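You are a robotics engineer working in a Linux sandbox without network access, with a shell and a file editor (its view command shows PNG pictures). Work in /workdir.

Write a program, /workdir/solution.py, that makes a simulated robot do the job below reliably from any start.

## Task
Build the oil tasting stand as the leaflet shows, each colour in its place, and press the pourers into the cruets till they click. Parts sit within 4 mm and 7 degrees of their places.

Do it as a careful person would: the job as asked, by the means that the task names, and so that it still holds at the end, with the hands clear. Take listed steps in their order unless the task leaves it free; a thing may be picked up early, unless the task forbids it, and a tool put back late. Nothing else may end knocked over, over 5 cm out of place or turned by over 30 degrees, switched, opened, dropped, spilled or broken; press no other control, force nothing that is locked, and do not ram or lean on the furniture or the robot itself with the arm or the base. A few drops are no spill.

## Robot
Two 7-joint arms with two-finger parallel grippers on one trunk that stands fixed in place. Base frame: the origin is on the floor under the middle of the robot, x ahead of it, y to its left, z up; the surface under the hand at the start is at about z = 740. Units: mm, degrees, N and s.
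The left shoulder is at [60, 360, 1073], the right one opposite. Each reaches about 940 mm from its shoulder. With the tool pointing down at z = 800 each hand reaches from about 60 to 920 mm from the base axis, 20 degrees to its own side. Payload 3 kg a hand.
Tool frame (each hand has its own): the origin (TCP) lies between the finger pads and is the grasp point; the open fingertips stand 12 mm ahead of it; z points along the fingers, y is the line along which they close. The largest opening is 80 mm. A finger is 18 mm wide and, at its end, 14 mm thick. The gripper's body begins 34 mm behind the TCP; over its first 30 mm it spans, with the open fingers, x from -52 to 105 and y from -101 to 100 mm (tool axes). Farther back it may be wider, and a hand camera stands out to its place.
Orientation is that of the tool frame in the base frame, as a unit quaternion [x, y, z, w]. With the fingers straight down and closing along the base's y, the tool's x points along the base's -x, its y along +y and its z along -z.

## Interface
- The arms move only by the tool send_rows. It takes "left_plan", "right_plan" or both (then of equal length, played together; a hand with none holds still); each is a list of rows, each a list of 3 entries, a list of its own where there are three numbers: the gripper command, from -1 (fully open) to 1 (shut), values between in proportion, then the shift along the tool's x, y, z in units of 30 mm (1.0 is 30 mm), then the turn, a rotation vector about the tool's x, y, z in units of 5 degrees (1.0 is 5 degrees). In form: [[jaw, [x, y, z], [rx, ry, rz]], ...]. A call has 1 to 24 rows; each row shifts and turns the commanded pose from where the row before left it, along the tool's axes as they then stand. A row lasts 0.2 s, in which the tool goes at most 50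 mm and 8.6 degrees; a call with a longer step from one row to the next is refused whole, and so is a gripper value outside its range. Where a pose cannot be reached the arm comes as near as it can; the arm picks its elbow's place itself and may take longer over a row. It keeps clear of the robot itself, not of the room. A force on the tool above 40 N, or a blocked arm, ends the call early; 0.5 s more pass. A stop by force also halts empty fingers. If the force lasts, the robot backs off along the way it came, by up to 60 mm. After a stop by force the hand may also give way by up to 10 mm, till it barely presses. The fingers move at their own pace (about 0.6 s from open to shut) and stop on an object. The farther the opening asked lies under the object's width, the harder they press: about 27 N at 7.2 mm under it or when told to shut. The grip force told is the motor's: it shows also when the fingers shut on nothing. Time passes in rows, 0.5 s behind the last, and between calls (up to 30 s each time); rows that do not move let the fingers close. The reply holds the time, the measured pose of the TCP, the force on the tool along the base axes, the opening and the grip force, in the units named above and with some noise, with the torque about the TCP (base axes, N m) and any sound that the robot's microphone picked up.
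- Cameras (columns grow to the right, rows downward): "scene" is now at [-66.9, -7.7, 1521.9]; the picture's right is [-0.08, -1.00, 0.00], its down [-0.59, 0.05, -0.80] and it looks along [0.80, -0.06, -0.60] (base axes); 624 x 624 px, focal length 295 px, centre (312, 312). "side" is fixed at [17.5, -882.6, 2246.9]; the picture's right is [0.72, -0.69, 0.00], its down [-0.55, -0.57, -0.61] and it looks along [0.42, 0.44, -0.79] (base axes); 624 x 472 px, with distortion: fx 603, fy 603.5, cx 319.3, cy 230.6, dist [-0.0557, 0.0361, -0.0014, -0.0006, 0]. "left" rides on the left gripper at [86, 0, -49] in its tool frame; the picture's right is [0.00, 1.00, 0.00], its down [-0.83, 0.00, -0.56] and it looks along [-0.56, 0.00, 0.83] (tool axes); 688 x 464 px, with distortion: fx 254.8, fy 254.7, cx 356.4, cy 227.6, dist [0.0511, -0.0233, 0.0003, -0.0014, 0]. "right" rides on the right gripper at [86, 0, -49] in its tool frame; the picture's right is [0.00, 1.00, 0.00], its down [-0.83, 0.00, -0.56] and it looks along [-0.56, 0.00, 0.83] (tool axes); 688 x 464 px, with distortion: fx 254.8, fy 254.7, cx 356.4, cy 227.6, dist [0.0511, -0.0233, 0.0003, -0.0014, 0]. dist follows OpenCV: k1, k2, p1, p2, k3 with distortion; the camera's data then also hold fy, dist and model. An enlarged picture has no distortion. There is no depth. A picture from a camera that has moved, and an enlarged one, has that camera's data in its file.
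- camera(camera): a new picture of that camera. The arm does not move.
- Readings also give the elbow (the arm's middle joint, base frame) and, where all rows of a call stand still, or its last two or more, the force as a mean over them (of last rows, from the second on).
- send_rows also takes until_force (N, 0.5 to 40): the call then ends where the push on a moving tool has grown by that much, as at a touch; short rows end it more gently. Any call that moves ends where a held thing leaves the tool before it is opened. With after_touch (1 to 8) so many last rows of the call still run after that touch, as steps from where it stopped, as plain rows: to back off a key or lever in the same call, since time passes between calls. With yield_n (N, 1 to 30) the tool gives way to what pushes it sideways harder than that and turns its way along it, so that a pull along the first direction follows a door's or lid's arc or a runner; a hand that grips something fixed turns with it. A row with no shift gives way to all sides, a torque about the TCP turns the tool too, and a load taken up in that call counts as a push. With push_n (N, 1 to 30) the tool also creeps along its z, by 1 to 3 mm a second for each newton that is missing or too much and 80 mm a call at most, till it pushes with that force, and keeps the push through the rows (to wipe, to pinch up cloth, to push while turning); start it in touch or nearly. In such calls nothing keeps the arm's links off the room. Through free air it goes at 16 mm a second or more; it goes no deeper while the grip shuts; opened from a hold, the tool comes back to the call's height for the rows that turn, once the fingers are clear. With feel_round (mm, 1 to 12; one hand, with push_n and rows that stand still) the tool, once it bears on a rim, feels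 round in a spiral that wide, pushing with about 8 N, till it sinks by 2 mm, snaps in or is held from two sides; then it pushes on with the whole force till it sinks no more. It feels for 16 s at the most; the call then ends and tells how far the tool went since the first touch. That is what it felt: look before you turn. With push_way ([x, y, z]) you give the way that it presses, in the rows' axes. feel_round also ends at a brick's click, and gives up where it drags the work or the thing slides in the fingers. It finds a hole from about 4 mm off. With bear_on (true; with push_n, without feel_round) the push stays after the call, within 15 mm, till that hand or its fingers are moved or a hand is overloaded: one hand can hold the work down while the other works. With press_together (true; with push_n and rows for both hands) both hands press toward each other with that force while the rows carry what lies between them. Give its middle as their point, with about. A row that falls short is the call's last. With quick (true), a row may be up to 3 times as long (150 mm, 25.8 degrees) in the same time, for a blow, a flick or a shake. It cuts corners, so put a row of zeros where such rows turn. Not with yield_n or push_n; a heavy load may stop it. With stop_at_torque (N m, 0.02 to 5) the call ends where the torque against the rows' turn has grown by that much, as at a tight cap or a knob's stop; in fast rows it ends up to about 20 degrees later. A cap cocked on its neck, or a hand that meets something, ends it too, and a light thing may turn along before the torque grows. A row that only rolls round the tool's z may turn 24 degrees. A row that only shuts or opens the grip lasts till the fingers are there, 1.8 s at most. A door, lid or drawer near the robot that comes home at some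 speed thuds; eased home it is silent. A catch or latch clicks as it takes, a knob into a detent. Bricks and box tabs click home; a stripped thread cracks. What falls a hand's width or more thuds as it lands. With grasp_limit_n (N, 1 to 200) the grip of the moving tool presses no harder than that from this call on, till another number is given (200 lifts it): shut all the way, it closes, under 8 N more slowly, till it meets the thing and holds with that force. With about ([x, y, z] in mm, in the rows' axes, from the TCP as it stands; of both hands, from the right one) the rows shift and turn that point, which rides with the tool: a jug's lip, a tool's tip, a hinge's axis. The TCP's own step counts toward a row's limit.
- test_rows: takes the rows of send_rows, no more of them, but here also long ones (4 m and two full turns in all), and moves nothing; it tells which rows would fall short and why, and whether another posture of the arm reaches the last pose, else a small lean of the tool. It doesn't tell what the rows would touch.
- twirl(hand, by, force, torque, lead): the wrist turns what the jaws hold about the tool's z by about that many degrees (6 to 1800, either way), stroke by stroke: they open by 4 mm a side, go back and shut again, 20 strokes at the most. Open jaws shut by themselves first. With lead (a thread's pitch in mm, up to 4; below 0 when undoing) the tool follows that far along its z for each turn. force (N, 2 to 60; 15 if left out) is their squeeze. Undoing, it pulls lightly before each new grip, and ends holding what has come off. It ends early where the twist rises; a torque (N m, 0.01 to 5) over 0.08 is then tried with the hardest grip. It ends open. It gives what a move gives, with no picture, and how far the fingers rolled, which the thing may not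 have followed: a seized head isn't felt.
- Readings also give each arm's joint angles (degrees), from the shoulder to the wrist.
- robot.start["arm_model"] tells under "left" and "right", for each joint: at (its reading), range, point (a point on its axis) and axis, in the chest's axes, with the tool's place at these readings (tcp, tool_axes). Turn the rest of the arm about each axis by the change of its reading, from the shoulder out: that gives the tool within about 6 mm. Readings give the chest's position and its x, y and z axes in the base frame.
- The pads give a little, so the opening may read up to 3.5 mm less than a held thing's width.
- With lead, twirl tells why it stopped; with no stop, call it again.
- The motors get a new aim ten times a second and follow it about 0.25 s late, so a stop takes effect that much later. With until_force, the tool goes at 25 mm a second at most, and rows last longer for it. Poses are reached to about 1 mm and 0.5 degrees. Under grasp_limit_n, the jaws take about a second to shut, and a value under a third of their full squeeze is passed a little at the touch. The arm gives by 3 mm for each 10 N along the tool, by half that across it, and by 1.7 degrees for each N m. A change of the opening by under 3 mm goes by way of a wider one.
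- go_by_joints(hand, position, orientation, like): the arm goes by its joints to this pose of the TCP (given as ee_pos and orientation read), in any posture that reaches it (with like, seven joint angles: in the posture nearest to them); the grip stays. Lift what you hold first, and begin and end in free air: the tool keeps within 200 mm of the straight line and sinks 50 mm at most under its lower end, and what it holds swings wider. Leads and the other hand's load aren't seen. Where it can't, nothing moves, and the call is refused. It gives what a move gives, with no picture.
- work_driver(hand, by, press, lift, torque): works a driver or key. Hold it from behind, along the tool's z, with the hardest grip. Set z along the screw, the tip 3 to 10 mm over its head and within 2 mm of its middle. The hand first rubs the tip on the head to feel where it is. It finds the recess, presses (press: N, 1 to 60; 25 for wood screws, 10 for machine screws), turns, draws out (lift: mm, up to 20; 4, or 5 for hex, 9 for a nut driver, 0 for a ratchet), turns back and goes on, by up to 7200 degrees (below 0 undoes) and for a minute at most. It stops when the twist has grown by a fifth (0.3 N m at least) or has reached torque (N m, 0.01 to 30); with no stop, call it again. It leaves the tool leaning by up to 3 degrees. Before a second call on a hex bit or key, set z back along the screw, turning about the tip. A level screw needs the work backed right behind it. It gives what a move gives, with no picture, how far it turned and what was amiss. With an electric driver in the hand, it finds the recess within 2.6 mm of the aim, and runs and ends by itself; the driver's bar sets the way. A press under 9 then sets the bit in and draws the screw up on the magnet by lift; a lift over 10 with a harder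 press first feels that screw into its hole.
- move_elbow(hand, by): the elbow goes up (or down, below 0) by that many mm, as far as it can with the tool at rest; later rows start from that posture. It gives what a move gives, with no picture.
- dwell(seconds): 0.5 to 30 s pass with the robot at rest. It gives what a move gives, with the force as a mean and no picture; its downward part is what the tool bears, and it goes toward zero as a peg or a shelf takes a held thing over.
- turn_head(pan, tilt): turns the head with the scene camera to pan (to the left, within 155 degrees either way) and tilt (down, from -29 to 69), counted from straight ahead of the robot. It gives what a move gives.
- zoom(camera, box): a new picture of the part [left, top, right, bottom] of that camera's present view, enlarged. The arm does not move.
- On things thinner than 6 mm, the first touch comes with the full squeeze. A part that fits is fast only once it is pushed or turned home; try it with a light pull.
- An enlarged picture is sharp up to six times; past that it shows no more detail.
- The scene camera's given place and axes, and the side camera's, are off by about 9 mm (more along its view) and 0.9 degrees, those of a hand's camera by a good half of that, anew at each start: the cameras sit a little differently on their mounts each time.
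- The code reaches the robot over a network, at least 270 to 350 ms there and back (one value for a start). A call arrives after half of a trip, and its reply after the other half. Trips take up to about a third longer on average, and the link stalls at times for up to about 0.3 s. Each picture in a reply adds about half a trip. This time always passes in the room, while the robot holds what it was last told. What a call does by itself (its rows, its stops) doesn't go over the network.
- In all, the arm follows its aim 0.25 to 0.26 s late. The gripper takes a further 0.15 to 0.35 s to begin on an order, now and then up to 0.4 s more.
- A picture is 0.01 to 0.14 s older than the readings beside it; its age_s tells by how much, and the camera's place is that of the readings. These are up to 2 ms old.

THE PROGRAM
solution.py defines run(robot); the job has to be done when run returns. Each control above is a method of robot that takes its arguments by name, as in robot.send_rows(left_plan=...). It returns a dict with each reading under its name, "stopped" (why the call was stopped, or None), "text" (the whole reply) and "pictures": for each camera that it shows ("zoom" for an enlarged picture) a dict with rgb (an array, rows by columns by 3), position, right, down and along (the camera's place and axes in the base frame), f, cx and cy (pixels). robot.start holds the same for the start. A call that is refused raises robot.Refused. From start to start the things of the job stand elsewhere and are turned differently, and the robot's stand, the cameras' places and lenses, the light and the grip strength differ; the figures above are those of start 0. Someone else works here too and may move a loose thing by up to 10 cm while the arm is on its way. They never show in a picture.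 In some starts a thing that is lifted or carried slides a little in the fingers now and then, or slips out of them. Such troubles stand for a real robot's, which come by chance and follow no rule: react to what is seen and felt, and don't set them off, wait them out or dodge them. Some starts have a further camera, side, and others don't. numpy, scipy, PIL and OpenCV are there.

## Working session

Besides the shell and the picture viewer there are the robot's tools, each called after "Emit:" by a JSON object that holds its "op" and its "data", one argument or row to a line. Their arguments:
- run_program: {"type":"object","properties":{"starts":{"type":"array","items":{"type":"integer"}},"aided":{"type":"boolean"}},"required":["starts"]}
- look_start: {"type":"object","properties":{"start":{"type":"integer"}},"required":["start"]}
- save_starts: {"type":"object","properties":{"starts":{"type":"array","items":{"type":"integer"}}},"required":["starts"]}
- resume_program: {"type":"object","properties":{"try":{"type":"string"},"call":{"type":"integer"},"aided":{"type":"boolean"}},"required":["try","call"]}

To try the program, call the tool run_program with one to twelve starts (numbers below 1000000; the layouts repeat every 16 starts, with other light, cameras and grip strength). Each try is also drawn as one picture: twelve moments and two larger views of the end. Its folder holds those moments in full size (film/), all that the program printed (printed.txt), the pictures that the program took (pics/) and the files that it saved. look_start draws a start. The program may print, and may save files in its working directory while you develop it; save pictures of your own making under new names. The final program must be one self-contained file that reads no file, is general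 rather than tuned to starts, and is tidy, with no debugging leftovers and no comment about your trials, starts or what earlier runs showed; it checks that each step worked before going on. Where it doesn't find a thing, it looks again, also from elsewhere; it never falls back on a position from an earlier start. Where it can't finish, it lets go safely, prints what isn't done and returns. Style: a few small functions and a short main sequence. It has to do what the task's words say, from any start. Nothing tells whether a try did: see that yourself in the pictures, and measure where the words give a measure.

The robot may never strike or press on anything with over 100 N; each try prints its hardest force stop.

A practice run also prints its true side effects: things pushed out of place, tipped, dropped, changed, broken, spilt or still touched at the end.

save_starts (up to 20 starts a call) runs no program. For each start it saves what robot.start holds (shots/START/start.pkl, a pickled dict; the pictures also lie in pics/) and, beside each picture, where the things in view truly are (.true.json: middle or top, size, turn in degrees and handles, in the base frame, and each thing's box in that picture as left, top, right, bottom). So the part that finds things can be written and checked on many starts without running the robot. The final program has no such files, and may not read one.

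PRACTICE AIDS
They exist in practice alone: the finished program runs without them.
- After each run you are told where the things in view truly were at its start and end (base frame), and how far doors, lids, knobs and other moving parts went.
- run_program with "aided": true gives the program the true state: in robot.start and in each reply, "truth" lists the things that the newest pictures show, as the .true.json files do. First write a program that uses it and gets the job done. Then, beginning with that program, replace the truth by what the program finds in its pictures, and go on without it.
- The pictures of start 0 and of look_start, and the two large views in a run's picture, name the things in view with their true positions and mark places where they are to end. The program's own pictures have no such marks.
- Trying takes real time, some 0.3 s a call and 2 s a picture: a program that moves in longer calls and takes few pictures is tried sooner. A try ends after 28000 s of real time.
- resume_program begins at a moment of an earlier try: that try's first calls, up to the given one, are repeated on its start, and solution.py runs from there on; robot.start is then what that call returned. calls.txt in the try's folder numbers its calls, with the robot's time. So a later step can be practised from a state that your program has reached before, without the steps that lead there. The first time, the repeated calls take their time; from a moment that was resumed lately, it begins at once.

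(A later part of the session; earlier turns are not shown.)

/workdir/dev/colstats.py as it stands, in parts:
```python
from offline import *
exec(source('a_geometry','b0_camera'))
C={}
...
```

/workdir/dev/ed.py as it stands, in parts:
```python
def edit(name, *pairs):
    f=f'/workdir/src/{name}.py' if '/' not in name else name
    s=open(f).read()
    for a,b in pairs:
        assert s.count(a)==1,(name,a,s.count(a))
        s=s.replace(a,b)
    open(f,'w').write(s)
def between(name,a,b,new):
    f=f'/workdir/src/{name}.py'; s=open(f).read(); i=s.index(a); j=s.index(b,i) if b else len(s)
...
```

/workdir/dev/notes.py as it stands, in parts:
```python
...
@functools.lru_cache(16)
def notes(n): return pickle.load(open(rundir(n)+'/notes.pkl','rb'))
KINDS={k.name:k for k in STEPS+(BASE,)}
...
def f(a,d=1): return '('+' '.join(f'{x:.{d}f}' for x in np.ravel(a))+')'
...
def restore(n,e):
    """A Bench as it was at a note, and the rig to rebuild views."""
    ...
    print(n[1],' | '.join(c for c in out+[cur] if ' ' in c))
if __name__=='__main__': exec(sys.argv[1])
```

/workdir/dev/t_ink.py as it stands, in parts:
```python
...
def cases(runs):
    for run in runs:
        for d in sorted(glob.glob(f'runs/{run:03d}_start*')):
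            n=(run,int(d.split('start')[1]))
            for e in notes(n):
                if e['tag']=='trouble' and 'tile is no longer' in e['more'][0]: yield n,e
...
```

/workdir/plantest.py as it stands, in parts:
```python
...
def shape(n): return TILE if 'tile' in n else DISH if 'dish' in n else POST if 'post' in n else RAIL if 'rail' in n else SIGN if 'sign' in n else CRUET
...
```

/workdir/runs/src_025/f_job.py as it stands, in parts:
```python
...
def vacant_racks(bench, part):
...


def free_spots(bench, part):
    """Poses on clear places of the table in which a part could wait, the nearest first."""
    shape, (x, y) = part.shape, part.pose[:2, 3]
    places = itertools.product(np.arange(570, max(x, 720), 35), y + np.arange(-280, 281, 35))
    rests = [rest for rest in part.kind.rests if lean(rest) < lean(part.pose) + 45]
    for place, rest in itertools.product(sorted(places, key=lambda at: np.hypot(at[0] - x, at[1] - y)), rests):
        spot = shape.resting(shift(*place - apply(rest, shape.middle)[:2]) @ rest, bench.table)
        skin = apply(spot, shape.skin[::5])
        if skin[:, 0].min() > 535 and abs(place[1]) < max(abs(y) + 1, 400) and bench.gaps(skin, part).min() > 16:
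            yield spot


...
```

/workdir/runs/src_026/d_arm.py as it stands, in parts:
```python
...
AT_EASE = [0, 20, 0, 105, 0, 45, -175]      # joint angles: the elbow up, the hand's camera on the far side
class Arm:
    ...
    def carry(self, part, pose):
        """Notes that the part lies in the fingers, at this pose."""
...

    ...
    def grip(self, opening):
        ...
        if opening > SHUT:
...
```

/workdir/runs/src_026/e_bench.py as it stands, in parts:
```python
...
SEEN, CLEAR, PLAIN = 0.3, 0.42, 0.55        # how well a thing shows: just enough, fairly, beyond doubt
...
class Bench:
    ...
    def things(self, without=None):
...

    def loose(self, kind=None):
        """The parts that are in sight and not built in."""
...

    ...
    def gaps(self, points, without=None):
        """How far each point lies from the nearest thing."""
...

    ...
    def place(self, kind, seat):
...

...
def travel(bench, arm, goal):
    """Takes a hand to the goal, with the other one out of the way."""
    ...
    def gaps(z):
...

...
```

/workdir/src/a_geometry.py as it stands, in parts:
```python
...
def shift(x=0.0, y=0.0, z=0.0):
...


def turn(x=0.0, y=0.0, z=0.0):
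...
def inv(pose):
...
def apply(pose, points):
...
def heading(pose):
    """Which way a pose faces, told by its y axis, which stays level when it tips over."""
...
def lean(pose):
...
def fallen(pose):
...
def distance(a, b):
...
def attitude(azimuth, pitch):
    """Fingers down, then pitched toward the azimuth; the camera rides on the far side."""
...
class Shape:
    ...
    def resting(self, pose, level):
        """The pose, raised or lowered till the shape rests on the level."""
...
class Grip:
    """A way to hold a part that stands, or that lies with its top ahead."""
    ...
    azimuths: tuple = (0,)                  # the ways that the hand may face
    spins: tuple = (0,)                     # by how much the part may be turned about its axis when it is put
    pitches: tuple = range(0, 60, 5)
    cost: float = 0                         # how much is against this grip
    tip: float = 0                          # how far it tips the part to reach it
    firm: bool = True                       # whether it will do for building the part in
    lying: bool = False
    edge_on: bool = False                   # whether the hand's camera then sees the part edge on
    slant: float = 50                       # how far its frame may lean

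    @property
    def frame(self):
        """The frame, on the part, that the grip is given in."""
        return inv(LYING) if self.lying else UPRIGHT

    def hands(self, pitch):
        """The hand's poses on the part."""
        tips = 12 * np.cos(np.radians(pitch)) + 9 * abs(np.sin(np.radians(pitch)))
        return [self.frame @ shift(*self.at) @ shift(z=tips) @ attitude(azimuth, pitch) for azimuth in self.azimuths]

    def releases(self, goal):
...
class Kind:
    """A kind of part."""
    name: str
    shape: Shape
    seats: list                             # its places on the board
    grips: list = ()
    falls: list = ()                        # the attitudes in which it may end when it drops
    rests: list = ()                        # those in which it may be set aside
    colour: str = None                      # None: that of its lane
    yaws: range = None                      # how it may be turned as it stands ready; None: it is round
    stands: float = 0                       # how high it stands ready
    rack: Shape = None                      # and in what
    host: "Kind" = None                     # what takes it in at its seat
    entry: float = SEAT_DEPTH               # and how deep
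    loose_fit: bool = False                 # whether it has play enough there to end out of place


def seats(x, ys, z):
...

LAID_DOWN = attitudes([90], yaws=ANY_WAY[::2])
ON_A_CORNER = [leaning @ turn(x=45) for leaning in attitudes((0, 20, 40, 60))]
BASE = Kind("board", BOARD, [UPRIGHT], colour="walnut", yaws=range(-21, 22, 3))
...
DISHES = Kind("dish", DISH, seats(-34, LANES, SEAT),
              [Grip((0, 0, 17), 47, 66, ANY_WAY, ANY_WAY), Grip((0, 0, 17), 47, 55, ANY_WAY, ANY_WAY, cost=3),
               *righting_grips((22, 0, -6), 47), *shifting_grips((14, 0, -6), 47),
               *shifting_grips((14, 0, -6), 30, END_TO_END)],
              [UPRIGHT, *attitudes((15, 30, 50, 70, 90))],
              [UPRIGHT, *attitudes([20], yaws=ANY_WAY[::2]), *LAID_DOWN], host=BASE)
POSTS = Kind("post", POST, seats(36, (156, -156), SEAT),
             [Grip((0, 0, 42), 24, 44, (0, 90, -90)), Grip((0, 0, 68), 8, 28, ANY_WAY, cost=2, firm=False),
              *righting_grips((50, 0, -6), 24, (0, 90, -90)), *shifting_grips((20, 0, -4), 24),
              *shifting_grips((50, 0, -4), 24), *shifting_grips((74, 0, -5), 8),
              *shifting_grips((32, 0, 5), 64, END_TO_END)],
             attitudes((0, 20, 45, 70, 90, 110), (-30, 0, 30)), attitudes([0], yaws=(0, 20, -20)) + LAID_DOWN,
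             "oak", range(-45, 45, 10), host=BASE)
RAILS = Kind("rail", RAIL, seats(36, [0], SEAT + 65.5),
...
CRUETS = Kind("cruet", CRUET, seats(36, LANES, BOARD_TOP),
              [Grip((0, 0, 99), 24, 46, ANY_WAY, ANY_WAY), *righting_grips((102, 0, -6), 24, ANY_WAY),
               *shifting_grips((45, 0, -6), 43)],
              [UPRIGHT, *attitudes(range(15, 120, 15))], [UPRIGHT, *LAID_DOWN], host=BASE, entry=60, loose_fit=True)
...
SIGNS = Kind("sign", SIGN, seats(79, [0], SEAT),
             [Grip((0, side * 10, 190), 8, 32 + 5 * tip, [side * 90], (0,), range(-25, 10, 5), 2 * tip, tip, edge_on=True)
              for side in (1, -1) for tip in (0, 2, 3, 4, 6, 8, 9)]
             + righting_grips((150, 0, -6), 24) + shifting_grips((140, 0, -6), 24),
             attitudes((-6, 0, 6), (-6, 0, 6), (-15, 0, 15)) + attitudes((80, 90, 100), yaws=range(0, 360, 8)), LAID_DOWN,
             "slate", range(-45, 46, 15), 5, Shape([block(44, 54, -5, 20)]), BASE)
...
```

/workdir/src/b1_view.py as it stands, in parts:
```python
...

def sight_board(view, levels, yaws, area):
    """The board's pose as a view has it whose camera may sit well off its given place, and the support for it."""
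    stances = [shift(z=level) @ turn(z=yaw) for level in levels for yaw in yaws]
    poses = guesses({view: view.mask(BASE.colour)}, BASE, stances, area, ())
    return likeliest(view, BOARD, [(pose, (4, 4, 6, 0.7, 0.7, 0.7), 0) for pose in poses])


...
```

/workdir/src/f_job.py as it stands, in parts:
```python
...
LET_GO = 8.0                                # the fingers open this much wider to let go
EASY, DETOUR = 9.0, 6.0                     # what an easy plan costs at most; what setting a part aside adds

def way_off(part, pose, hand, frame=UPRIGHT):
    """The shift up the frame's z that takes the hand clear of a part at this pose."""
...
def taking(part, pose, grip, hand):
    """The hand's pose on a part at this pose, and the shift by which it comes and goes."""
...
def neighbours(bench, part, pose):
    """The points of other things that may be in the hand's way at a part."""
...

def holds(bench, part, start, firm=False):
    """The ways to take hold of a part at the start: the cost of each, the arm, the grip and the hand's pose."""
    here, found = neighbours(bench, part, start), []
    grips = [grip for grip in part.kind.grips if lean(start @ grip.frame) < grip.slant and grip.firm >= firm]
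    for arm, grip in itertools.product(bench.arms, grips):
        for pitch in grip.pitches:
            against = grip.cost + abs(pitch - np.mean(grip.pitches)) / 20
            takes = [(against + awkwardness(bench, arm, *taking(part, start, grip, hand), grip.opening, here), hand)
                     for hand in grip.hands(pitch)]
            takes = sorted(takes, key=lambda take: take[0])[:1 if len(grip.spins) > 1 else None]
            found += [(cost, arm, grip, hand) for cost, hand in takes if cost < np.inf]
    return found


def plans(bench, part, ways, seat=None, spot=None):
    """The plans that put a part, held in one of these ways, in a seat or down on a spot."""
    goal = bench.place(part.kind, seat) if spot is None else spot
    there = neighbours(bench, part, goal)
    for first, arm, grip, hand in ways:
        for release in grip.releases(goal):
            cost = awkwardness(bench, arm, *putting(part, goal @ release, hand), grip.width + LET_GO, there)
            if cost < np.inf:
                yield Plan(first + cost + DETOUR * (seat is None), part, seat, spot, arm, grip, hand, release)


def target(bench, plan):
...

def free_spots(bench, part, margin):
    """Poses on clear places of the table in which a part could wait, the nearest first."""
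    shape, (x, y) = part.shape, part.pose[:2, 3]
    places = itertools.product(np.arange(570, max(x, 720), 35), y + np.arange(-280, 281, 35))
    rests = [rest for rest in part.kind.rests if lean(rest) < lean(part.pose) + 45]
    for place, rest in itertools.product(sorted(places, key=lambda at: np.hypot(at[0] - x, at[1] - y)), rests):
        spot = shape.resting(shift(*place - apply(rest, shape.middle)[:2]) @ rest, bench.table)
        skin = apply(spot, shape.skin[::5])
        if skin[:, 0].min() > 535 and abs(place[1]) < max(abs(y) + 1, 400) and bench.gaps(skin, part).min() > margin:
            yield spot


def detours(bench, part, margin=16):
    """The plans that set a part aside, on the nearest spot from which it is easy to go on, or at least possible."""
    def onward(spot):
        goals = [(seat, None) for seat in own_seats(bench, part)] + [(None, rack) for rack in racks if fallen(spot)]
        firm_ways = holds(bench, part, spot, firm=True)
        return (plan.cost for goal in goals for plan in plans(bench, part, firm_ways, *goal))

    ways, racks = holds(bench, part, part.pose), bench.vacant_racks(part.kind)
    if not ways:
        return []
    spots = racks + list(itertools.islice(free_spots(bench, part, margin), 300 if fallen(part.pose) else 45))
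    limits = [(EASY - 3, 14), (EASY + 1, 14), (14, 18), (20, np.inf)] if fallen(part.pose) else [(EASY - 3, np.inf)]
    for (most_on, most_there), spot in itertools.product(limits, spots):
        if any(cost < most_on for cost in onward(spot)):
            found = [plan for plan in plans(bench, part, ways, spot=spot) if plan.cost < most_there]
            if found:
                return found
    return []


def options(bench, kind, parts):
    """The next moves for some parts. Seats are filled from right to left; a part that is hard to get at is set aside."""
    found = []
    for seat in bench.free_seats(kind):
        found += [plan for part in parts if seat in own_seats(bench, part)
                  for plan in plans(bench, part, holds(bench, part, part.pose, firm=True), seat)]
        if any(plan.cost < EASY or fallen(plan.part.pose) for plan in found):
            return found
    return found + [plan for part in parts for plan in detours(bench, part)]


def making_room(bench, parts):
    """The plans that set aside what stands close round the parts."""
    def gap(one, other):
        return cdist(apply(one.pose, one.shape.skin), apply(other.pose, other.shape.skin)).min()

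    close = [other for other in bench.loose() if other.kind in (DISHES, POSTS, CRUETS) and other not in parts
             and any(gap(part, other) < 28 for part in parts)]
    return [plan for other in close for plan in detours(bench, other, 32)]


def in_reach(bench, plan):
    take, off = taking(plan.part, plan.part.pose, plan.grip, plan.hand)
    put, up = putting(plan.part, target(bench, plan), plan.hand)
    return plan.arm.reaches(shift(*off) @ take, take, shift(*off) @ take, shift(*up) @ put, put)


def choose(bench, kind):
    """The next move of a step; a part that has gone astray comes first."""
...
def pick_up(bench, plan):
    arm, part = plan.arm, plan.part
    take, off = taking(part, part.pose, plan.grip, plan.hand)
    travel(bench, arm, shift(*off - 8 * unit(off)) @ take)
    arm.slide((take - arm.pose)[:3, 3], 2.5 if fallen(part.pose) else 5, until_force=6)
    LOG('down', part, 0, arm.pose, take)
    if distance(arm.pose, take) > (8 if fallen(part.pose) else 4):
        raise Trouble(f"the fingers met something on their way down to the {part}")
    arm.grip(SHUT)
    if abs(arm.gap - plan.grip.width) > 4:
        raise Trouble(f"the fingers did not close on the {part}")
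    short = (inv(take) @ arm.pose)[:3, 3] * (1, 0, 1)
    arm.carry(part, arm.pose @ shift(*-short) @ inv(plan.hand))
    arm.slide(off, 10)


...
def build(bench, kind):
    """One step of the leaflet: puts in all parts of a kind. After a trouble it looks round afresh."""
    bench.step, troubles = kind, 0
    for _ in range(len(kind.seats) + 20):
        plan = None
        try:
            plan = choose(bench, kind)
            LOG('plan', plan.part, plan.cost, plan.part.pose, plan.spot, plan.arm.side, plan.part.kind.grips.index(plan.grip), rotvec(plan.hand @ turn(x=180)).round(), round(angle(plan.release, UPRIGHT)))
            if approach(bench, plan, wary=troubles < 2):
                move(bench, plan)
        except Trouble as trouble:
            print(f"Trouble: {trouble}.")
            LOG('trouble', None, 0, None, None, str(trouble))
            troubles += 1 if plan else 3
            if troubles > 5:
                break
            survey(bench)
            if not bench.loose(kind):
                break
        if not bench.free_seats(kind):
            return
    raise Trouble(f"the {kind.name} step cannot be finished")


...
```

```bash
cd /workdir; export OMP_NUM_THREADS=1 OPENBLAS_NUM_THREADS=1; cat > dev/t_topple.py <<'E'
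"""Dry run: a part that slips at its lift and topples the way the hand faces.  KIND COUNT HALF"""
from notes import *
import glob
name=sys.argv[1]; kind=KINDS[name]; half=int(sys.argv[3])
def states():
    seen=set()
    for run in (23,25,28,17):
        for d in sorted(glob.glob(f'runs/{run:03d}_start*')):
            n=(run,int(d.split('start')[1]))
            if n[1]%16 in seen or not os.path.exists(d+'/notes.pkl'): continue
            N=notes(n); es=[(e,[p for p in N if p['tag']=='plan' and p['call']<=e['call']][-1]) for e in N if e['tag']=='down' and e['name'].endswith(name)]
            if len(es)>=len(kind.seats): seen.add(n[1]%16); yield from ((n,e) for e,p in es)
def topple(b,part,hand,rng):
    az=heading(hand)+180+rng.normal(0,14); foot=part.pose[:2,3]+rng.uniform(5,28)*np.array([np.cos(np.radians(az)),np.sin(np.radians(az))]); last=None
    hulls=[(t.shape.hulls,inv(t.pose)) for t in b.things(part)]
    for tilt in range(0,91,3):
        r=part.shape.corners[:,0].max(); pose=part.shape.resting(shift(*foot)@turn(z=az)@shift(r)@turn(y=tilt)@shift(-r),b.table)
        P=apply(pose,part.shape.skin)
        if any(((apply(I,P)@h[:,:3].T+h[:,3])<0).all(1).any() for H,I in hulls for h in H): break
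        last=pose
    return last if last is not None and lean(last)>17 else None
def act(b):
    p=choose(b,kind); a=p.arm; was=p.part.pose
    a.opening=a.gap=p.grip.opening; take,off=taking(p.part,p.part.pose,p.grip,p.hand)
    travel(b,a,shift(*off)@take); a.opening=0; a.gap=p.grip.width; a.carry(p.part,a.pose@inv(p.hand))
    goal=target(b,p); travel(b,a,shift(z=kind.entry+12 if p.spot is None else 20)@goal@p.hand); a.load=None
    p.part.pose,p.part.seat=goal if p.spot is None else p.spot,p.seat; a.pose=shift(*way_off(p.part,goal,goal@p.hand))@goal@p.hand; a.opening=a.gap=p.grip.width+8
    return p,f" [{p.part.kind.name[:2]} g{p.part.kind.grips.index(p.grip)} c{p.cost:.0f} p{180-lean(take):.0f}]"
def situations():
    for k,(n,e) in enumerate(states()):
        if k%2!=half: continue
        rng=np.random.default_rng(k)
        for trial in range(int(sys.argv[2])):
            b=restore(n,e); b.step=kind; b.rooms={}; part=min(b.loose(kind),key=lambda p:distance(p.pose,e['pose']))
            pose=topple(b,part,e['pose'],rng)
            if pose is None: continue
            part.last,part.pose=part.pose,pose
            for a in b.arms:
                a.pose,a.joints,a.load=a.rest,AT_EASE,None; a.reaches=lambda *g: True; a.go=lambda *g,a=a: setattr(a,'pose',g[-1])
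            yield k,n,b,part
if __name__=='__main__':
  good=bad=0
  for k,n,b,part in situations():
    out=f"{k} L{n[1]%16} foot{f(part.pose[:2,3],0)} h{heading(part.pose):.0f} t{lean(part.pose):.0f}"
    try:
        for i in range(8):
            p,s=act(b); out+=s
            if part.seat is not None: break
    except Trouble as t: out+=f' TROUBLE {str(t)[:22]}'
    good+=part.seat is not None; bad+=part.seat is None
    if part.seat is None or len(sys.argv)>4: print(out,flush=True)
  print('good',good,'bad',bad)
E
time (python3 dev/t_topple.py post 2 0 > /tmp/o1 2>&1 & python3 dev/t_topple.py post 2 1 > /tmp/o2 2>&1; wait); cat /tmp/o1 /tmp/o2
```

```text
0 L0 foot(905 -290) h-26 t90 [po g1 c9 p25] [po g0 c2 p15] TROUBLE no post can be found a
0 L0 foot(900 -286) h-19 t90 [po g1 c9 p25] [po g0 c2 p15] TROUBLE no post can be found a
4 L1 foot(880 169) h9 t90 TROUBLE no post can be found a
4 L1 foot(865 177) h41 t90 TROUBLE no post can be found a
8 L3 foot(922 -301) h-42 t90 [po g0 c6 p25] TROUBLE no post can be found a
8 L3 foot(921 -296) h-37 t90 [po g0 c6 p25] TROUBLE no post can be found a
10 L4 foot(840 -321) h-25 t90 [po g0 c3 p50] TROUBLE no post can be found a
10 L4 foot(839 -319) h-21 t90 [po g0 c3 p50] TROUBLE no post can be found a
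12 L5 foot(895 -275) h-11 t78 [po g1 c11 p30] [po g0 c6 p45] TROUBLE no post can be found a
12 L5 foot(881 -269) h-1 t90 [po g1 c11 p30] [po g0 c6 p45] TROUBLE no post can be found a
20 L8 foot(866 208) h35 t57 [po g1 c17 p55] [po g0 c2 p50] [cr g0 c6 p30] TROUBLE no post can be found a
22 L8 foot(918 -303) h-50 t90 TROUBLE no post can be found a
22 L8 foot(926 -310) h-49 t90 TROUBLE no post can be found a
24 L9 foot(879 -304) h-80 t63 [po g0 c1 p25] TROUBLE no post can be found a
26 L10 foot(857 -259) h19 t90 [po g0 c1 p15] TROUBLE no post can be found a
28 L11 foot(927 -283) h-31 t78 [po g0 c4 p20] TROUBLE no post can be found a
32 L12 foot(912 -247) h12 t81 TROUBLE no post can be found a
32 L12 foot(908 -254) h-1 t87 TROUBLE no post can be found a
34 L13 foot(925 -296) h-21 t90 TROUBLE no post can be found a
38 L15 foot(868 -289) h-4 t90 [po g0 c1 p35] TROUBLE no post can be found a
38 L15 foot(876 -295) h-14 t90 [po g0 c1 p35] TROUBLE no post can be found a
good 11 bad 21
1 L0 foot(883 160) h27 t90 TROUBLE no post can be found a
1 L0 foot(883 159) h27 t90 TROUBLE no post can be found a
3 L1 foot(889 -239) h39 t42 [po g1 c11 p40] [po g0 c1 p30] TROUBLE no post can be found a
3 L1 foot(906 -239) h16 t81 [po g1 c11 p40] [po g0 c1 p30] TROUBLE no post can be found a
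5 L1 foot(886 173) h9 t90 TROUBLE no post can be found a
5 L1 foot(873 174) h17 t90 TROUBLE no post can be found a
7 L2 foot(865 200) h14 t90 TROUBLE no post can be found a
7 L2 foot(850 195) h10 t90 TROUBLE no post can be found a
9 L3 foot(851 233) h53 t90 [cr g0 c7 p40] TROUBLE no post can be found a
9 L3 foot(856 231) h41 t42 [cr g0 c7 p35] TROUBLE no post can be found a
11 L4 foot(917 152) h20 t36 TROUBLE no post can be found a
11 L4 foot(909 153) h36 t60 TROUBLE no post can be found a
13 L5 foot(833 190) h73 t27 [cr g0 c6 p25] TROUBLE no post can be found a
17 L7 foot(844 194) h40 t90 [po g1 c12 p55] [po g0 c4 p55] [cr g0 c6 p25] TROUBLE no post can be found a
17 L7 foot(853 188) h17 t90 [po g1 c12 p55] [po g0 c4 p55] TROUBLE no post can be found a
19 L7 foot(821 -349) h-15 t24 TROUBLE no post can be found a
21 L8 foot(843 172) h24 t90 [po g1 c17 p55] [po g0 c2 p50] TROUBLE no post can be found a
21 L8 foot(834 157) h-6 t90 [po g1 c17 p55] [po g0 c2 p50] TROUBLE no post can be found a
23 L8 foot(917 -247) h7 t90 TROUBLE no post can be found a
23 L8 foot(905 -251) h-1 t90 TROUBLE no post can be found a
25 L9 foot(837 180) h25 t90 [cr g0 c10 p45] TROUBLE no post can be found a
25 L9 foot(843 177) h12 t75 [cr g0 c10 p45] TROUBLE no post can be found a
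27 L10 foot(864 198) h29 t90 [cr g0 c7 p35] TROUBLE no post can be found a
29 L11 foot(878 211) h24 t90 TROUBLE no post can be found a
29 L11 foot(872 210) h27 t90 TROUBLE no post can be found a
31 L12 foot(918 -256) h-13 t78 TROUBLE no post can be found a
31 L12 foot(926 -252) h1 t66 TROUBLE no post can be found a
33 L13 foot(846 250) h71 t90 [po g1 c10 p50] [po g0 c1 p45] [cr g0 c6 p25] TROUBLE no post can be found a
33 L13 foot(842 244) h73 t90 [po g1 c10 p50] [po g0 c1 p45] [cr g0 c6 p25] TROUBLE no post can be found a
35 L13 foot(907 -298) h-36 t90 TROUBLE no post can be found a
35 L13 foot(923 -285) h-4 t90 TROUBLE no post can be found a
37 L14 foot(871 211) h14 t90 TROUBLE no post can be found a
37 L14 foot(871 193) h-17 t90 TROUBLE no post can be found a
good 3 bad 33
real	3m46.332s
user	6m56.614s
sys	0m0.492s
```

```bash
cd /workdir; export OMP_NUM_THREADS=1 OPENBLAS_NUM_THREADS=1; cat > dev/t_tmp.py <<'E'
from t_topple import *
base=list(POSTS.grips)
for g in base: g.slant=75
def G(at,az,opening,p=range(-30,61,5)): return [Grip(at,24,opening,az,(0,),p,0,firm=False,lying=True,slant=75)]
V=dict(base=base,foot=G((5,0,-3),(0,),34),hi=G((20,0,2),(0,),34)+G((5,0,2),(0,),34),s20=G((18,0,-3),(20,-20),44),s40=G((20,0,-3),(40,-40),58),s60=G((24,0,-3),(55,-55),76),f25=G((9,0,-3),(25,-25),44))
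for k,n,b,part in situations():
    out=f"{k:2d} L{n[1]%16:2d} foot{f(part.pose[:2,3],0):11} h{heading(part.pose):3.0f} t{lean(part.pose):.0f}"
    for p in b.loose(POSTS):
        if p is not part: p.seat=int(part.pose[1,3]>0); p.pose=b.place(POSTS,p.seat)
    for gone in ((),b.loose(CRUETS) if part.pose[1,3]>0 else b.loose(SIGNS)):
        for c in gone: c.pose=None
        out+=' |'; b.rooms={}
        for nm,g in V.items():
            POSTS.grips=g
            if holds(b,part,part.pose): out+=' '+nm
    print(out,flush=True)
E
time (python3 dev/t_tmp.py post 2 0 > /tmp/o1 2>&1 & python3 dev/t_tmp.py post 2 1 > /tmp/o2 2>&1; wait); cat /tmp/o1 /tmp/o2 | sort -k4,4 | awk '{print}' | sed 's/  */ /g' | sort -t'(' -k2.5,2.5
```

```text
 0 L 0 foot(900 -286) h-19 t90 | | base foot hi s20 s40 f25
 0 L 0 foot(905 -290) h-26 t90 | | base foot hi s20 s40 s60 f25
 3 L 1 foot(889 -239) h 39 t42 | | base
 3 L 1 foot(906 -239) h 16 t81 | | s20 s40
 6 L 2 foot(841 -305) h-62 t63 | base foot hi s20 s40 f25 | base foot hi s20 s40 s60 f25
 6 L 2 foot(856 -292) h-11 t90 | base foot hi s20 s40 f25 | base foot hi s20 s40 f25
 8 L 3 foot(921 -296) h-37 t90 | hi | foot hi s20 s40 s60 f25
 8 L 3 foot(922 -301) h-42 t90 | hi | hi s20 s40 s60 f25
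10 L 4 foot(839 -319) h-21 t90 | foot hi f25 | base foot hi s40 s60 f25
10 L 4 foot(840 -321) h-25 t90 | | base foot hi s40 f25
12 L 5 foot(881 -269) h -1 t90 | | base foot hi s20 s40
12 L 5 foot(895 -275) h-11 t78 | | base foot hi s20 s40 f25
15 L 6 foot(843 -276) h-44 t90 | base foot hi s20 s40 f25 | base foot hi s20 s40 s60 f25
15 L 6 foot(849 -270) h-19 t90 | base foot hi s20 s40 f25 | base foot hi s20 s40 f25
19 L 7 foot(821 -349) h-15 t24 | base hi | base foot hi s20
22 L 8 foot(918 -303) h-50 t90 | | s20 s40 s60 f25
22 L 8 foot(926 -310) h-49 t90 | | s20 s40 s60 f25
23 L 8 foot(905 -251) h -1 t90 | hi | base foot hi s20 f25
23 L 8 foot(917 -247) h 7 t90 | | base foot hi s20
24 L 9 foot(879 -304) h-80 t63 | | base s20 s40 s60 f25
24 L 9 foot(894 -299) h-45 t90 | base foot hi | base foot hi s20 s40 s60 f25
26 L10 foot(846 -279) h-24 t90 | base foot hi s20 s40 f25 | base foot hi s20 s40 s60 f25
26 L10 foot(857 -259) h 19 t90 | hi | base foot hi
28 L11 foot(910 -269) h-17 t72 | base foot hi | base foot hi s20 s40 f25
28 L11 foot(927 -283) h-31 t78 | foot hi | foot hi s20 s40 s60 f25
31 L12 foot(918 -256) h-13 t78 | hi | base foot hi s20 s40 f25
31 L12 foot(926 -252) h 1 t66 | | base foot hi s20 f25
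32 L12 foot(908 -254) h -1 t87 | hi | base foot hi s20 f25
32 L12 foot(912 -247) h 12 t81 | | base foot hi s20 s40 f25
34 L13 foot(914 -276) h 15 t54 | base | base foot hi s20
34 L13 foot(925 -296) h-21 t90 | | foot hi s20 s40 f25
35 L13 foot(907 -298) h-36 t90 | foot hi | base foot hi s20 s40 s60 f25
35 L13 foot(923 -285) h -4 t90 | | foot hi s20 f25
38 L15 foot(868 -289) h -4 t90 | hi s20 s40 f25 | base foot hi s20 s40 f25
38 L15 foot(876 -295) h-14 t90 | foot hi s20 s40 f25 | base foot hi s20 s40 f25
 1 L 0 foot(883 159) h 27 t90 | | base foot hi s20 s40 s60 f25
 1 L 0 foot(883 160) h 27 t90 | | base foot hi s20 s40 s60 f25
 4 L 1 foot(865 177) h 41 t90 | base foot hi | base foot hi s20 s40 s60 f25
 4 L 1 foot(880 169) h 9 t90 | | base foot hi s20 f25
 5 L 1 foot(873 174) h 17 t90 | f25 | base foot hi s20 s40 s60 f25
 5 L 1 foot(886 173) h 9 t90 | | base foot hi s20 s40 f25
 7 L 2 foot(850 195) h 10 t90 | s40 | base foot hi s20 s40 f25
11 L 4 foot(909 153) h 36 t60 | | base
11 L 4 foot(917 152) h 20 t36 | hi | hi
13 L 5 foot(833 190) h 73 t27 | base | base
17 L 7 foot(844 194) h 40 t90 | hi | base foot hi s20 s40 s60 f25
17 L 7 foot(853 188) h 17 t90 | f25 | base foot hi s20 s40 s60 f25
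21 L 8 foot(834 157) h -6 t90 | s20 f25 | foot hi s20 f25
21 L 8 foot(843 172) h 24 t90 | | base foot hi s20 s40 s60 f25
25 L 9 foot(837 180) h 25 t90 | base foot hi s20 | base foot hi s20 s40 s60 f25
25 L 9 foot(843 177) h 12 t75 | base foot hi s20 f25 | base foot hi s20 s40 s60 f25
27 L10 foot(860 197) h 33 t69 | base s20 s40 f25 | base foot hi s20 s40 s60 f25
27 L10 foot(864 198) h 29 t90 | s20 s40 f25 | base foot hi s20 s40 s60 f25
37 L14 foot(871 193) h-17 t90 | s20 s40 s60 f25 | base foot hi s20 s40 s60 f25
 7 L 2 foot(865 200) h 14 t90 | | base foot hi s20 s40 f25
 9 L 3 foot(851 233) h 53 t90 | | base foot hi s20 s40 s60 f25
 9 L 3 foot(856 231) h 41 t42 | | base foot hi s20 s40 f25
14 L 5 foot(723 258) h 29 t21 | base | base
16 L 6 foot(795 288) h108 t90 | | base foot hi s20 s40 s60 f25
20 L 8 foot(859 213) h 60 t36 | | base hi
20 L 8 foot(866 208) h 35 t57 | | base foot hi s20 s40 s60 f25
29 L11 foot(872 210) h 27 t90 | f25 | base foot hi s20 s40 s60 f25
29 L11 foot(878 211) h 24 t90 | f25 | base foot hi s20 s40 s60 f25
30 L12 foot(743 239) h-49 t48 | base s20 s40 f25 | base s20 s40 f25
30 L12 foot(755 250) h-13 t90 | base hi | base foot hi s60
33 L13 foot(842 244) h 73 t90 | | base foot hi s20 s40 s60 f25
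33 L13 foot(846 250) h 71 t90 | | base foot hi s20 s40 s60 f25
37 L14 foot(871 211) h 14 t90 | base foot hi s20 f25 | base foot hi s20 s40 f25
real	0m34.126s
user	1m2.937s
sys	0m0.573s
```

```bash
cd /workdir; export OMP_NUM_THREADS=1 OPENBLAS_NUM_THREADS=1; cat > dev/t_tmp.py <<'E'
from t_topple import *
class Lean(Grip):
    def hands(self,pitch): return [h@turn(x=s) for h in Grip.hands(self,pitch) for s in (-15,15)]
def G(at,az,opening,p=range(-30,66,5),C=Grip): return [C(at,24,opening,az,(0,),p,0,firm=False,lying=True,slant=75)]
V=dict(hi=G((20,0,2),(0,),34)+G((5,0,2),(0,),34)+G((12,0,2),(0,),34),h10=G((8,0,2),(10,-10),38),h20=G((10,0,2),(20,-20),44),h30=G((14,0,2),(30,-30),50),h45=G((18,0,2),(45,-45),62),
  lean=G((5,0,2),(0,),38,C=Lean)+G((15,0,2),(0,),38,C=Lean),lean20=G((10,0,2),(20,-20),46,C=Lean),lean40=G((14,0,2),(40,-40),60,C=Lean),rake=G((6,0,12),range(-70,71,10),0))
for k,n,b,part in situations():
    if part.pose[1,3]>0: continue
    out=f"{k:2d} L{n[1]%16:2d} foot{f(part.pose[:2,3],0):11} h{heading(part.pose):3.0f} t{lean(part.pose):.0f}"
    for p in b.loose(POSTS):
        if p is not part: p.seat=int(part.pose[1,3]>0); p.pose=b.place(POSTS,p.seat)
    b.rooms={}
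    for nm,g in V.items():
        POSTS.grips=g
        if holds(b,part,part.pose): out+=' '+nm
    print(out,flush=True)
E
time (python3 dev/t_tmp.py post 2 0 > /tmp/o1 2>&1 & python3 dev/t_tmp.py post 2 1 > /tmp/o2 2>&1; wait); cat /tmp/o1 /tmp/o2 | sort -n
```

```text
 0 L 0 foot(900 -286)  h-19 t90 lean rake
 0 L 0 foot(905 -290)  h-26 t90 lean rake
 3 L 1 foot(889 -239)  h 39 t42 lean40
 3 L 1 foot(906 -239)  h 16 t81 h45 lean40 rake
 6 L 2 foot(841 -305)  h-62 t63 hi h10 h20 h30 h45 lean lean20 lean40 rake
 6 L 2 foot(856 -292)  h-11 t90 hi h10 h20 h30 h45 lean lean20 lean40 rake
 8 L 3 foot(921 -296)  h-37 t90 hi lean20 rake
 8 L 3 foot(922 -301)  h-42 t90 hi rake
10 L 4 foot(839 -319)  h-21 t90 hi h10 h20 lean lean20 rake
10 L 4 foot(840 -321)  h-25 t90 h10 lean rake
12 L 5 foot(881 -269)  h -1 t90 h20 h30 h45 lean40 rake
12 L 5 foot(895 -275)  h-11 t78 h10 h45 lean lean20 lean40 rake
15 L 6 foot(843 -276)  h-44 t90 hi h10 h20 h30 h45 lean lean20 lean40 rake
15 L 6 foot(849 -270)  h-19 t90 hi h10 h20 h30 h45 lean lean20 lean40 rake
19 L 7 foot(821 -349)  h-15 t24 hi h10 lean20 rake
22 L 8 foot(918 -303)  h-50 t90 h10 lean rake
22 L 8 foot(926 -310)  h-49 t90
23 L 8 foot(905 -251)  h -1 t90 hi h10 lean lean20 rake
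23 L 8 foot(917 -247)  h  7 t90 lean20 rake
24 L 9 foot(879 -304)  h-80 t63 h30 lean20 lean40 rake
24 L 9 foot(894 -299)  h-45 t90 hi h10 h20 lean lean20 rake
26 L10 foot(846 -279)  h-24 t90 hi h10 h20 h30 lean lean20 lean40 rake
26 L10 foot(857 -259)  h 19 t90 hi rake
28 L11 foot(910 -269)  h-17 t72 hi h10 h20 h30 lean lean20 lean40 rake
28 L11 foot(927 -283)  h-31 t78 hi h10 lean20 rake
31 L12 foot(918 -256)  h-13 t78 hi h10 lean lean20 lean40 rake
31 L12 foot(926 -252)  h  1 t66 lean rake
32 L12 foot(908 -254)  h -1 t87 hi h10 h20 h30 lean lean20 rake
32 L12 foot(912 -247)  h 12 t81 h20 lean lean20 rake
34 L13 foot(914 -276)  h 15 t54 lean40
34 L13 foot(925 -296)  h-21 t90 rake
35 L13 foot(907 -298)  h-36 t90 hi h10 lean20 rake
35 L13 foot(923 -285)  h -4 t90 h20 rake
38 L15 foot(868 -289)  h -4 t90 hi h10 h20 h30 h45 lean lean20 lean40 rake
38 L15 foot(876 -295)  h-14 t90 hi h10 h20 h30 lean lean20 lean40 rake
real	0m21.813s
user	0m32.605s
sys	0m0.419s
```

```bash
cd /workdir; export OMP_NUM_THREADS=1 OPENBLAS_NUM_THREADS=1; cp -r src runs/src_027; cat > /tmp/e1.py <<'E'
from ed import *
edit('a_geometry',("    slant: float = 50                       # how far its frame may lean\n",
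"    slant: float = 75                       # how far its frame may lean\n    sways: tuple = (0,)                     # how far the hand may lean to the side\n"),
("""        return [self.frame @ shift(*self.at) @ shift(z=tips) @ attitude(azimuth, pitch) for azimuth in self.azimuths]
""","""        return [self.frame @ shift(*self.at) @ shift(z=tips) @ attitude(azimuth, pitch) @ turn(x=sway)
                for azimuth in self.azimuths for sway in self.sways]
"""),
("""    loose_fit: bool = False                 # whether it has play enough there to end out of place
""","""    loose_fit: bool = False                 # whether it has play enough there to end out of place
    snatches: list = ()                     # the grips of last resort
"""),
("""LAID_DOWN = attitudes""",'''def snatching_grips(z, width, skews):
    """Shallow grips, askew and leaning, that fetch a fallen part out of a tight place by its foot."""
    return [Grip((5 + more + skew / 4, 0, z), width, width + 11 + 0.6 * skew + sway / 4, sorted({skew, -skew}), (0,),
                 range(10, 66, 5), (skew + sway - more) / 5, firm=False, lying=True, sways=sorted({sway, -sway}))
            for skew in skews for sway in (0, 15) for more in (0, 10)]


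LAID_DOWN = attitudes'''),
('''"oak", range(-45, 45, 10), host=BASE)''','''"oak", range(-45, 45, 10), host=BASE, snatches=snatching_grips(2, 24, (0, 10, 20, 30, 45)))'''))
edit('b1_view',('''def sight_board(''','''def squared(pose):
    """A fallen post's pose, turned about its axis till its y is nearly level."""
    return min((pose @ turn(z=by) for by in (0, 90, 180, 270)), key=lambda one: one[2, 0])


def sight_board('''))
edit('e_bench',('''    return found


def look_again''','''    if part.kind is POSTS and found[0] > SEEN and lean(found[1]) > 10:
        return found[0], squared(found[1])
    return found


def look_again'''))
edit('f_job',
('''def holds(bench, part, start, firm=False):
    """The ways to take hold of a part at the start: the cost of each, the arm, the grip and the hand's pose."""
    here, found = neighbours(bench, part, start), []
    grips = [grip for grip in part.kind.grips if lean(start @ grip.frame) < grip.slant and grip.firm >= firm]
    for arm, grip in itertools.product(bench.arms, grips):
''','''def holds(bench, part, start, grips):
    """The ways to take hold of a part at the start: the cost of each, the arm, the grip and the hand's pose."""
    here, found = neighbours(bench, part, start), []
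    for arm, grip in itertools.product(bench.arms, [grip for grip in grips if lean(start @ grip.frame) < grip.slant]):
'''),
('''def plans(bench, part, ways''','''def firm_holds(bench, part, start):
    return holds(bench, part, start, [grip for grip in part.kind.grips if grip.firm])


def plans(bench, part, ways'''),
('def free_spots(bench, part, margin):','def free_spots(bench, part):'),
('bench.gaps(skin, part).min() > margin:','bench.gaps(skin, part).min() > 16:'),
('lean(part.pose) + 45]','lean(part.pose) + 75]'),
('def detours(bench, part, margin=16):','def detours(bench, part, away_from=()):'),
('''        firm_ways = holds(bench, part, spot, firm=True)
''','''        firm_ways = firm_holds(bench, part, spot)
'''),
('''    ways, racks = holds(bench, part, part.pose), bench.vacant_racks(part.kind)
    if not ways:
        return []
    spots = racks + list(itertools.islice(free_spots(bench, part, margin), 300 if fallen(part.pose) else 45))
''','''    ways = holds(bench, part, part.pose, part.kind.grips) or holds(bench, part, part.pose, part.kind.snatches)
    if not ways:
        return []
    racks = bench.vacant_racks(part.kind)
    spots = (spot for spot in free_spots(bench, part) if all(distance(spot, other.pose) > NEAR for other in away_from))
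    spots = racks + list(itertools.islice(spots, 300 if fallen(part.pose) else 45))
'''),
('holds(bench, part, part.pose, firm=True), seat)]','firm_holds(bench, part, part.pose), seat)]'),
('''EASY, DETOUR =''','''NEAR = 175.0                                # within this, one part may keep the hand from another
EASY, DETOUR ='''),
('''    if abs(arm.gap - plan.grip.width) > 4:
''','''    if not plan.grip.width - 4 < arm.gap < (plan.grip.width + 4 if plan.grip.firm else plan.grip.opening - 3):
'''),
("plan.part.kind.grips.index(plan.grip)","[*plan.part.kind.grips, *plan.part.kind.snatches].index(plan.grip)"))
between('f_job','def making_room(','def in_reach(','''def making_room(bench, parts):
    """The plans that set aside the nearest of the things that stand round the parts."""
    def gap(other):
        return min((distance(part.pose, other.pose) for part in parts), default=np.inf)

    near = [other for kind in (DISHES, POSTS, CRUETS) for other in bench.loose(kind) if 0 < gap(other) < NEAR]
    return next(filter(None, (detours(bench, other, parts) for other in sorted(near, key=gap))), [])


''')
E
cd dev; PYTHONPATH=. python3 /tmp/e1.py; cd ..; grep -n "def making_room" -A14 src/f_job.py; sed -i 's/p.part.kind.grips.index(p.grip)/[*p.part.kind.grips,*p.part.kind.snatches].index(p.grip)/' dev/t_topple.py
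time (timeout 560 python3 dev/t_topple.py post 2 0 > /tmp/o1 2>&1 & timeout 560 python3 dev/t_topple.py post 2 1 > /tmp/o2 2>&1; wait); cat /tmp/o1 /tmp/o2
```

```text
132:def making_room(bench, parts):
133-    """The plans that set aside the nearest of the things that stand round the parts."""
134-    def gap(other):
135-        return min((distance(part.pose, other.pose) for part in parts), default=np.inf)
136-
137-    near = [other for kind in (DISHES, POSTS, CRUETS) for other in bench.loose(kind) if 0 < gap(other) < NEAR]
138-    return next(filter(None, (detours(bench, other, parts) for other in sorted(near, key=gap))), [])
139-
140-
141-def in_reach(bench, plan):
142-    take, off = taking(plan.part, plan.part.pose, plan.grip, plan.hand)
143-    put, up = putting(plan.part, target(bench, plan), plan.hand)
144-    return plan.arm.reaches(shift(*off) @ take, take, shift(*off) @ take, shift(*up) @ put, put)
145-
146-
4 L1 foot(880 169) h9 t90 [cr g0 c6 p25] TROUBLE no post can be found a
4 L1 foot(865 177) h41 t90 [cr g0 c6 p25] TROUBLE no post can be found a
34 L13 foot(925 -296) h-21 t90 TROUBLE no post can be found a
good 29 bad 3
1 L0 foot(883 160) h27 t90 [cr g0 c6 p25] TROUBLE no post can be found a
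1 L0 foot(883 159) h27 t90 [cr g0 c6 p25] TROUBLE no post can be found a
5 L1 foot(886 173) h9 t90 [cr g0 c6 p25] TROUBLE no post can be found a
5 L1 foot(873 174) h17 t90 [po g31 c38 p25] TROUBLE the right hand finds n
7 L2 foot(865 200) h14 t90 [cr g0 c6 p25] [cr g0 c9 p45] TROUBLE no post can be found a
11 L4 foot(917 152) h20 t36 [cr g0 c6 p30] [cr g0 c6 p25] TROUBLE no post can be found a
21 L8 foot(843 172) h24 t90 [po g1 c17 p55] [po g0 c2 p50] [cr g0 c6 p25] [po g6 c24 p25] TROUBLE the right hand finds n
real	9m20.013s
user	18m15.176s
sys	0m0.608s
```

```bash
cd /workdir; export OMP_NUM_THREADS=1 OPENBLAS_NUM_THREADS=1; cat > dev/t_tmp.py <<'E'
from t_topple import *
import cProfile,pstats
want=[int(a) for a in sys.argv[4:]]
for k,n,b,part in situations():
    if k not in want: continue
    want.remove(k); print(k,f(part.pose[:2,3],0),round(heading(part.pose)),round(lean(part.pose)))
    for c in b.loose(CRUETS):
        b.rooms={}; keep=c.pose; c.pose=None; free=len(holds(b,part,part.pose,POSTS.grips)); c.pose=keep; b.rooms={}; t0=time.time()
        d=detours(b,c,[part]); print('  ',f(c.pose[:2,3],0),round(distance(c.pose,part.pose)),'frees',free,'holds',len(holds(b,c,c.pose,CRUETS.grips)),'detours',len(d),f(d[0].spot[:2,3],0) if d else '',round(time.time()-t0,1))
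    for c in b.loose(CRUETS): c.pose=None
    b.rooms={}; t0=time.time(); w=holds(b,part,part.pose,POSTS.grips); t1=time.time(); s=holds(b,part,part.pose,POSTS.snatches); t2=time.time(); d=detours(b,part)
    print('   no cruets: holds',len(w),round(t1-t0,1),'snatches',len(s),round(t2-t1,1),'detours',len(d),min((p.cost for p in d),default=0),round(time.time()-t2,1))
    if not want: break
E
time (timeout 280 python3 dev/t_tmp.py post 2 0 4 > /tmp/o1 2>&1 & timeout 280 python3 dev/t_tmp.py post 2 1 1 7 11 > /tmp/o2 2>&1; wait); cat /tmp/o1 /tmp/o2
```

```text
4 (880 169) 9 90
   (846 260) 97 frees 6 holds 12 detours 187 (745 295) 1.4
   (679 303) 241 frees 0 holds 15 detours 246 (675 303) 1.5
   (834 364) 201 frees 0 holds 12 detours 155 (815 364) 1.2
   (711 412) 296 frees 0 holds 12 detours 222 (710 412) 1.4
   no cruets: holds 6 0.1 snatches 122 0.7 detours 0 0 9.8
1 (883 160) 27 90
   (828 255) 111 frees 2 holds 12 detours 153 (815 325) 1.4
   (668 296) 254 frees 0 holds 17 detours 248 (675 296) 1.6
   (836 407) 252 frees 0 holds 12 detours 140 (815 337) 1.3
   (766 387) 256 frees 0 holds 12 detours 204 (745 387) 1.5
   no cruets: holds 2 0.1 snatches 119 0.8 detours 0 0 10.1
7 (865 200) 14 90
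   (941 288) 117 frees 0 holds 6 detours 20 (920 393) 0.5
   (822 281) 92 frees 12 holds 12 detours 195 (745 351) 1.4
   (840 390) 192 frees 0 holds 12 detours 156 (815 390) 1.2
   (628 256) 244 frees 0 holds 21 detours 287 (640 256) 1.7
   no cruets: holds 12 0.1 snatches 237 1.1 detours 0 0 10.0
11 (917 152) 20 36
   (901 247) 97 frees 0 holds 9 detours 49 (885 352) 0.7
   (831 283) 157 frees 0 holds 12 detours 143 (815 318) 1.4
   (748 285) 215 frees 0 holds 12 detours 203 (745 285) 1.6
   (757 386) 283 frees 0 holds 12 detours 203 (745 386) 1.4
   no cruets: holds 0 0.1 snatches 0 0.4 detours 0 0 0.3
real	0m41.513s
user	0m58.383s
sys	0m0.215s
```

```bash
cd /workdir; ls; wc -l src/*.py; cat final.sh build.sh
```

```text
__pycache__
ba0.pkl
ba0.py
ba1.py
build.sh
colours.py
dev
dims.py
explib.py
final.sh
lg.py
meas.py
montage.py
pics
plantest.py
runs
shots
showlog.py
solution.py
src
start0
v
  386 src/a_geometry.py
   32 src/b0_camera.py
  319 src/b1_view.py
  107 src/c_plan.py
   95 src/d_arm.py
  237 src/e_bench.py
  434 src/f_job.py
 1610 total
#!/bin/sh
# final build: the program alone
cd /workdir && cat src/*.py | grep -v '^ *LOG(' > solution.py && python3 -m py_compile solution.py && wc -l solution.py
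#!/bin/sh
# dev build: program plus recorder; with an argument, also the drop hook
cd /workdir && cat src/*.py > solution.py
if [ -n "$1" ]; then printf '\n%s\n' "$1" >> solution.py; cat dev/drop.py >> solution.py; fi
cat dev/record.py >> solution.py && python3 -m py_compile solution.py && wc -l solution.py
```

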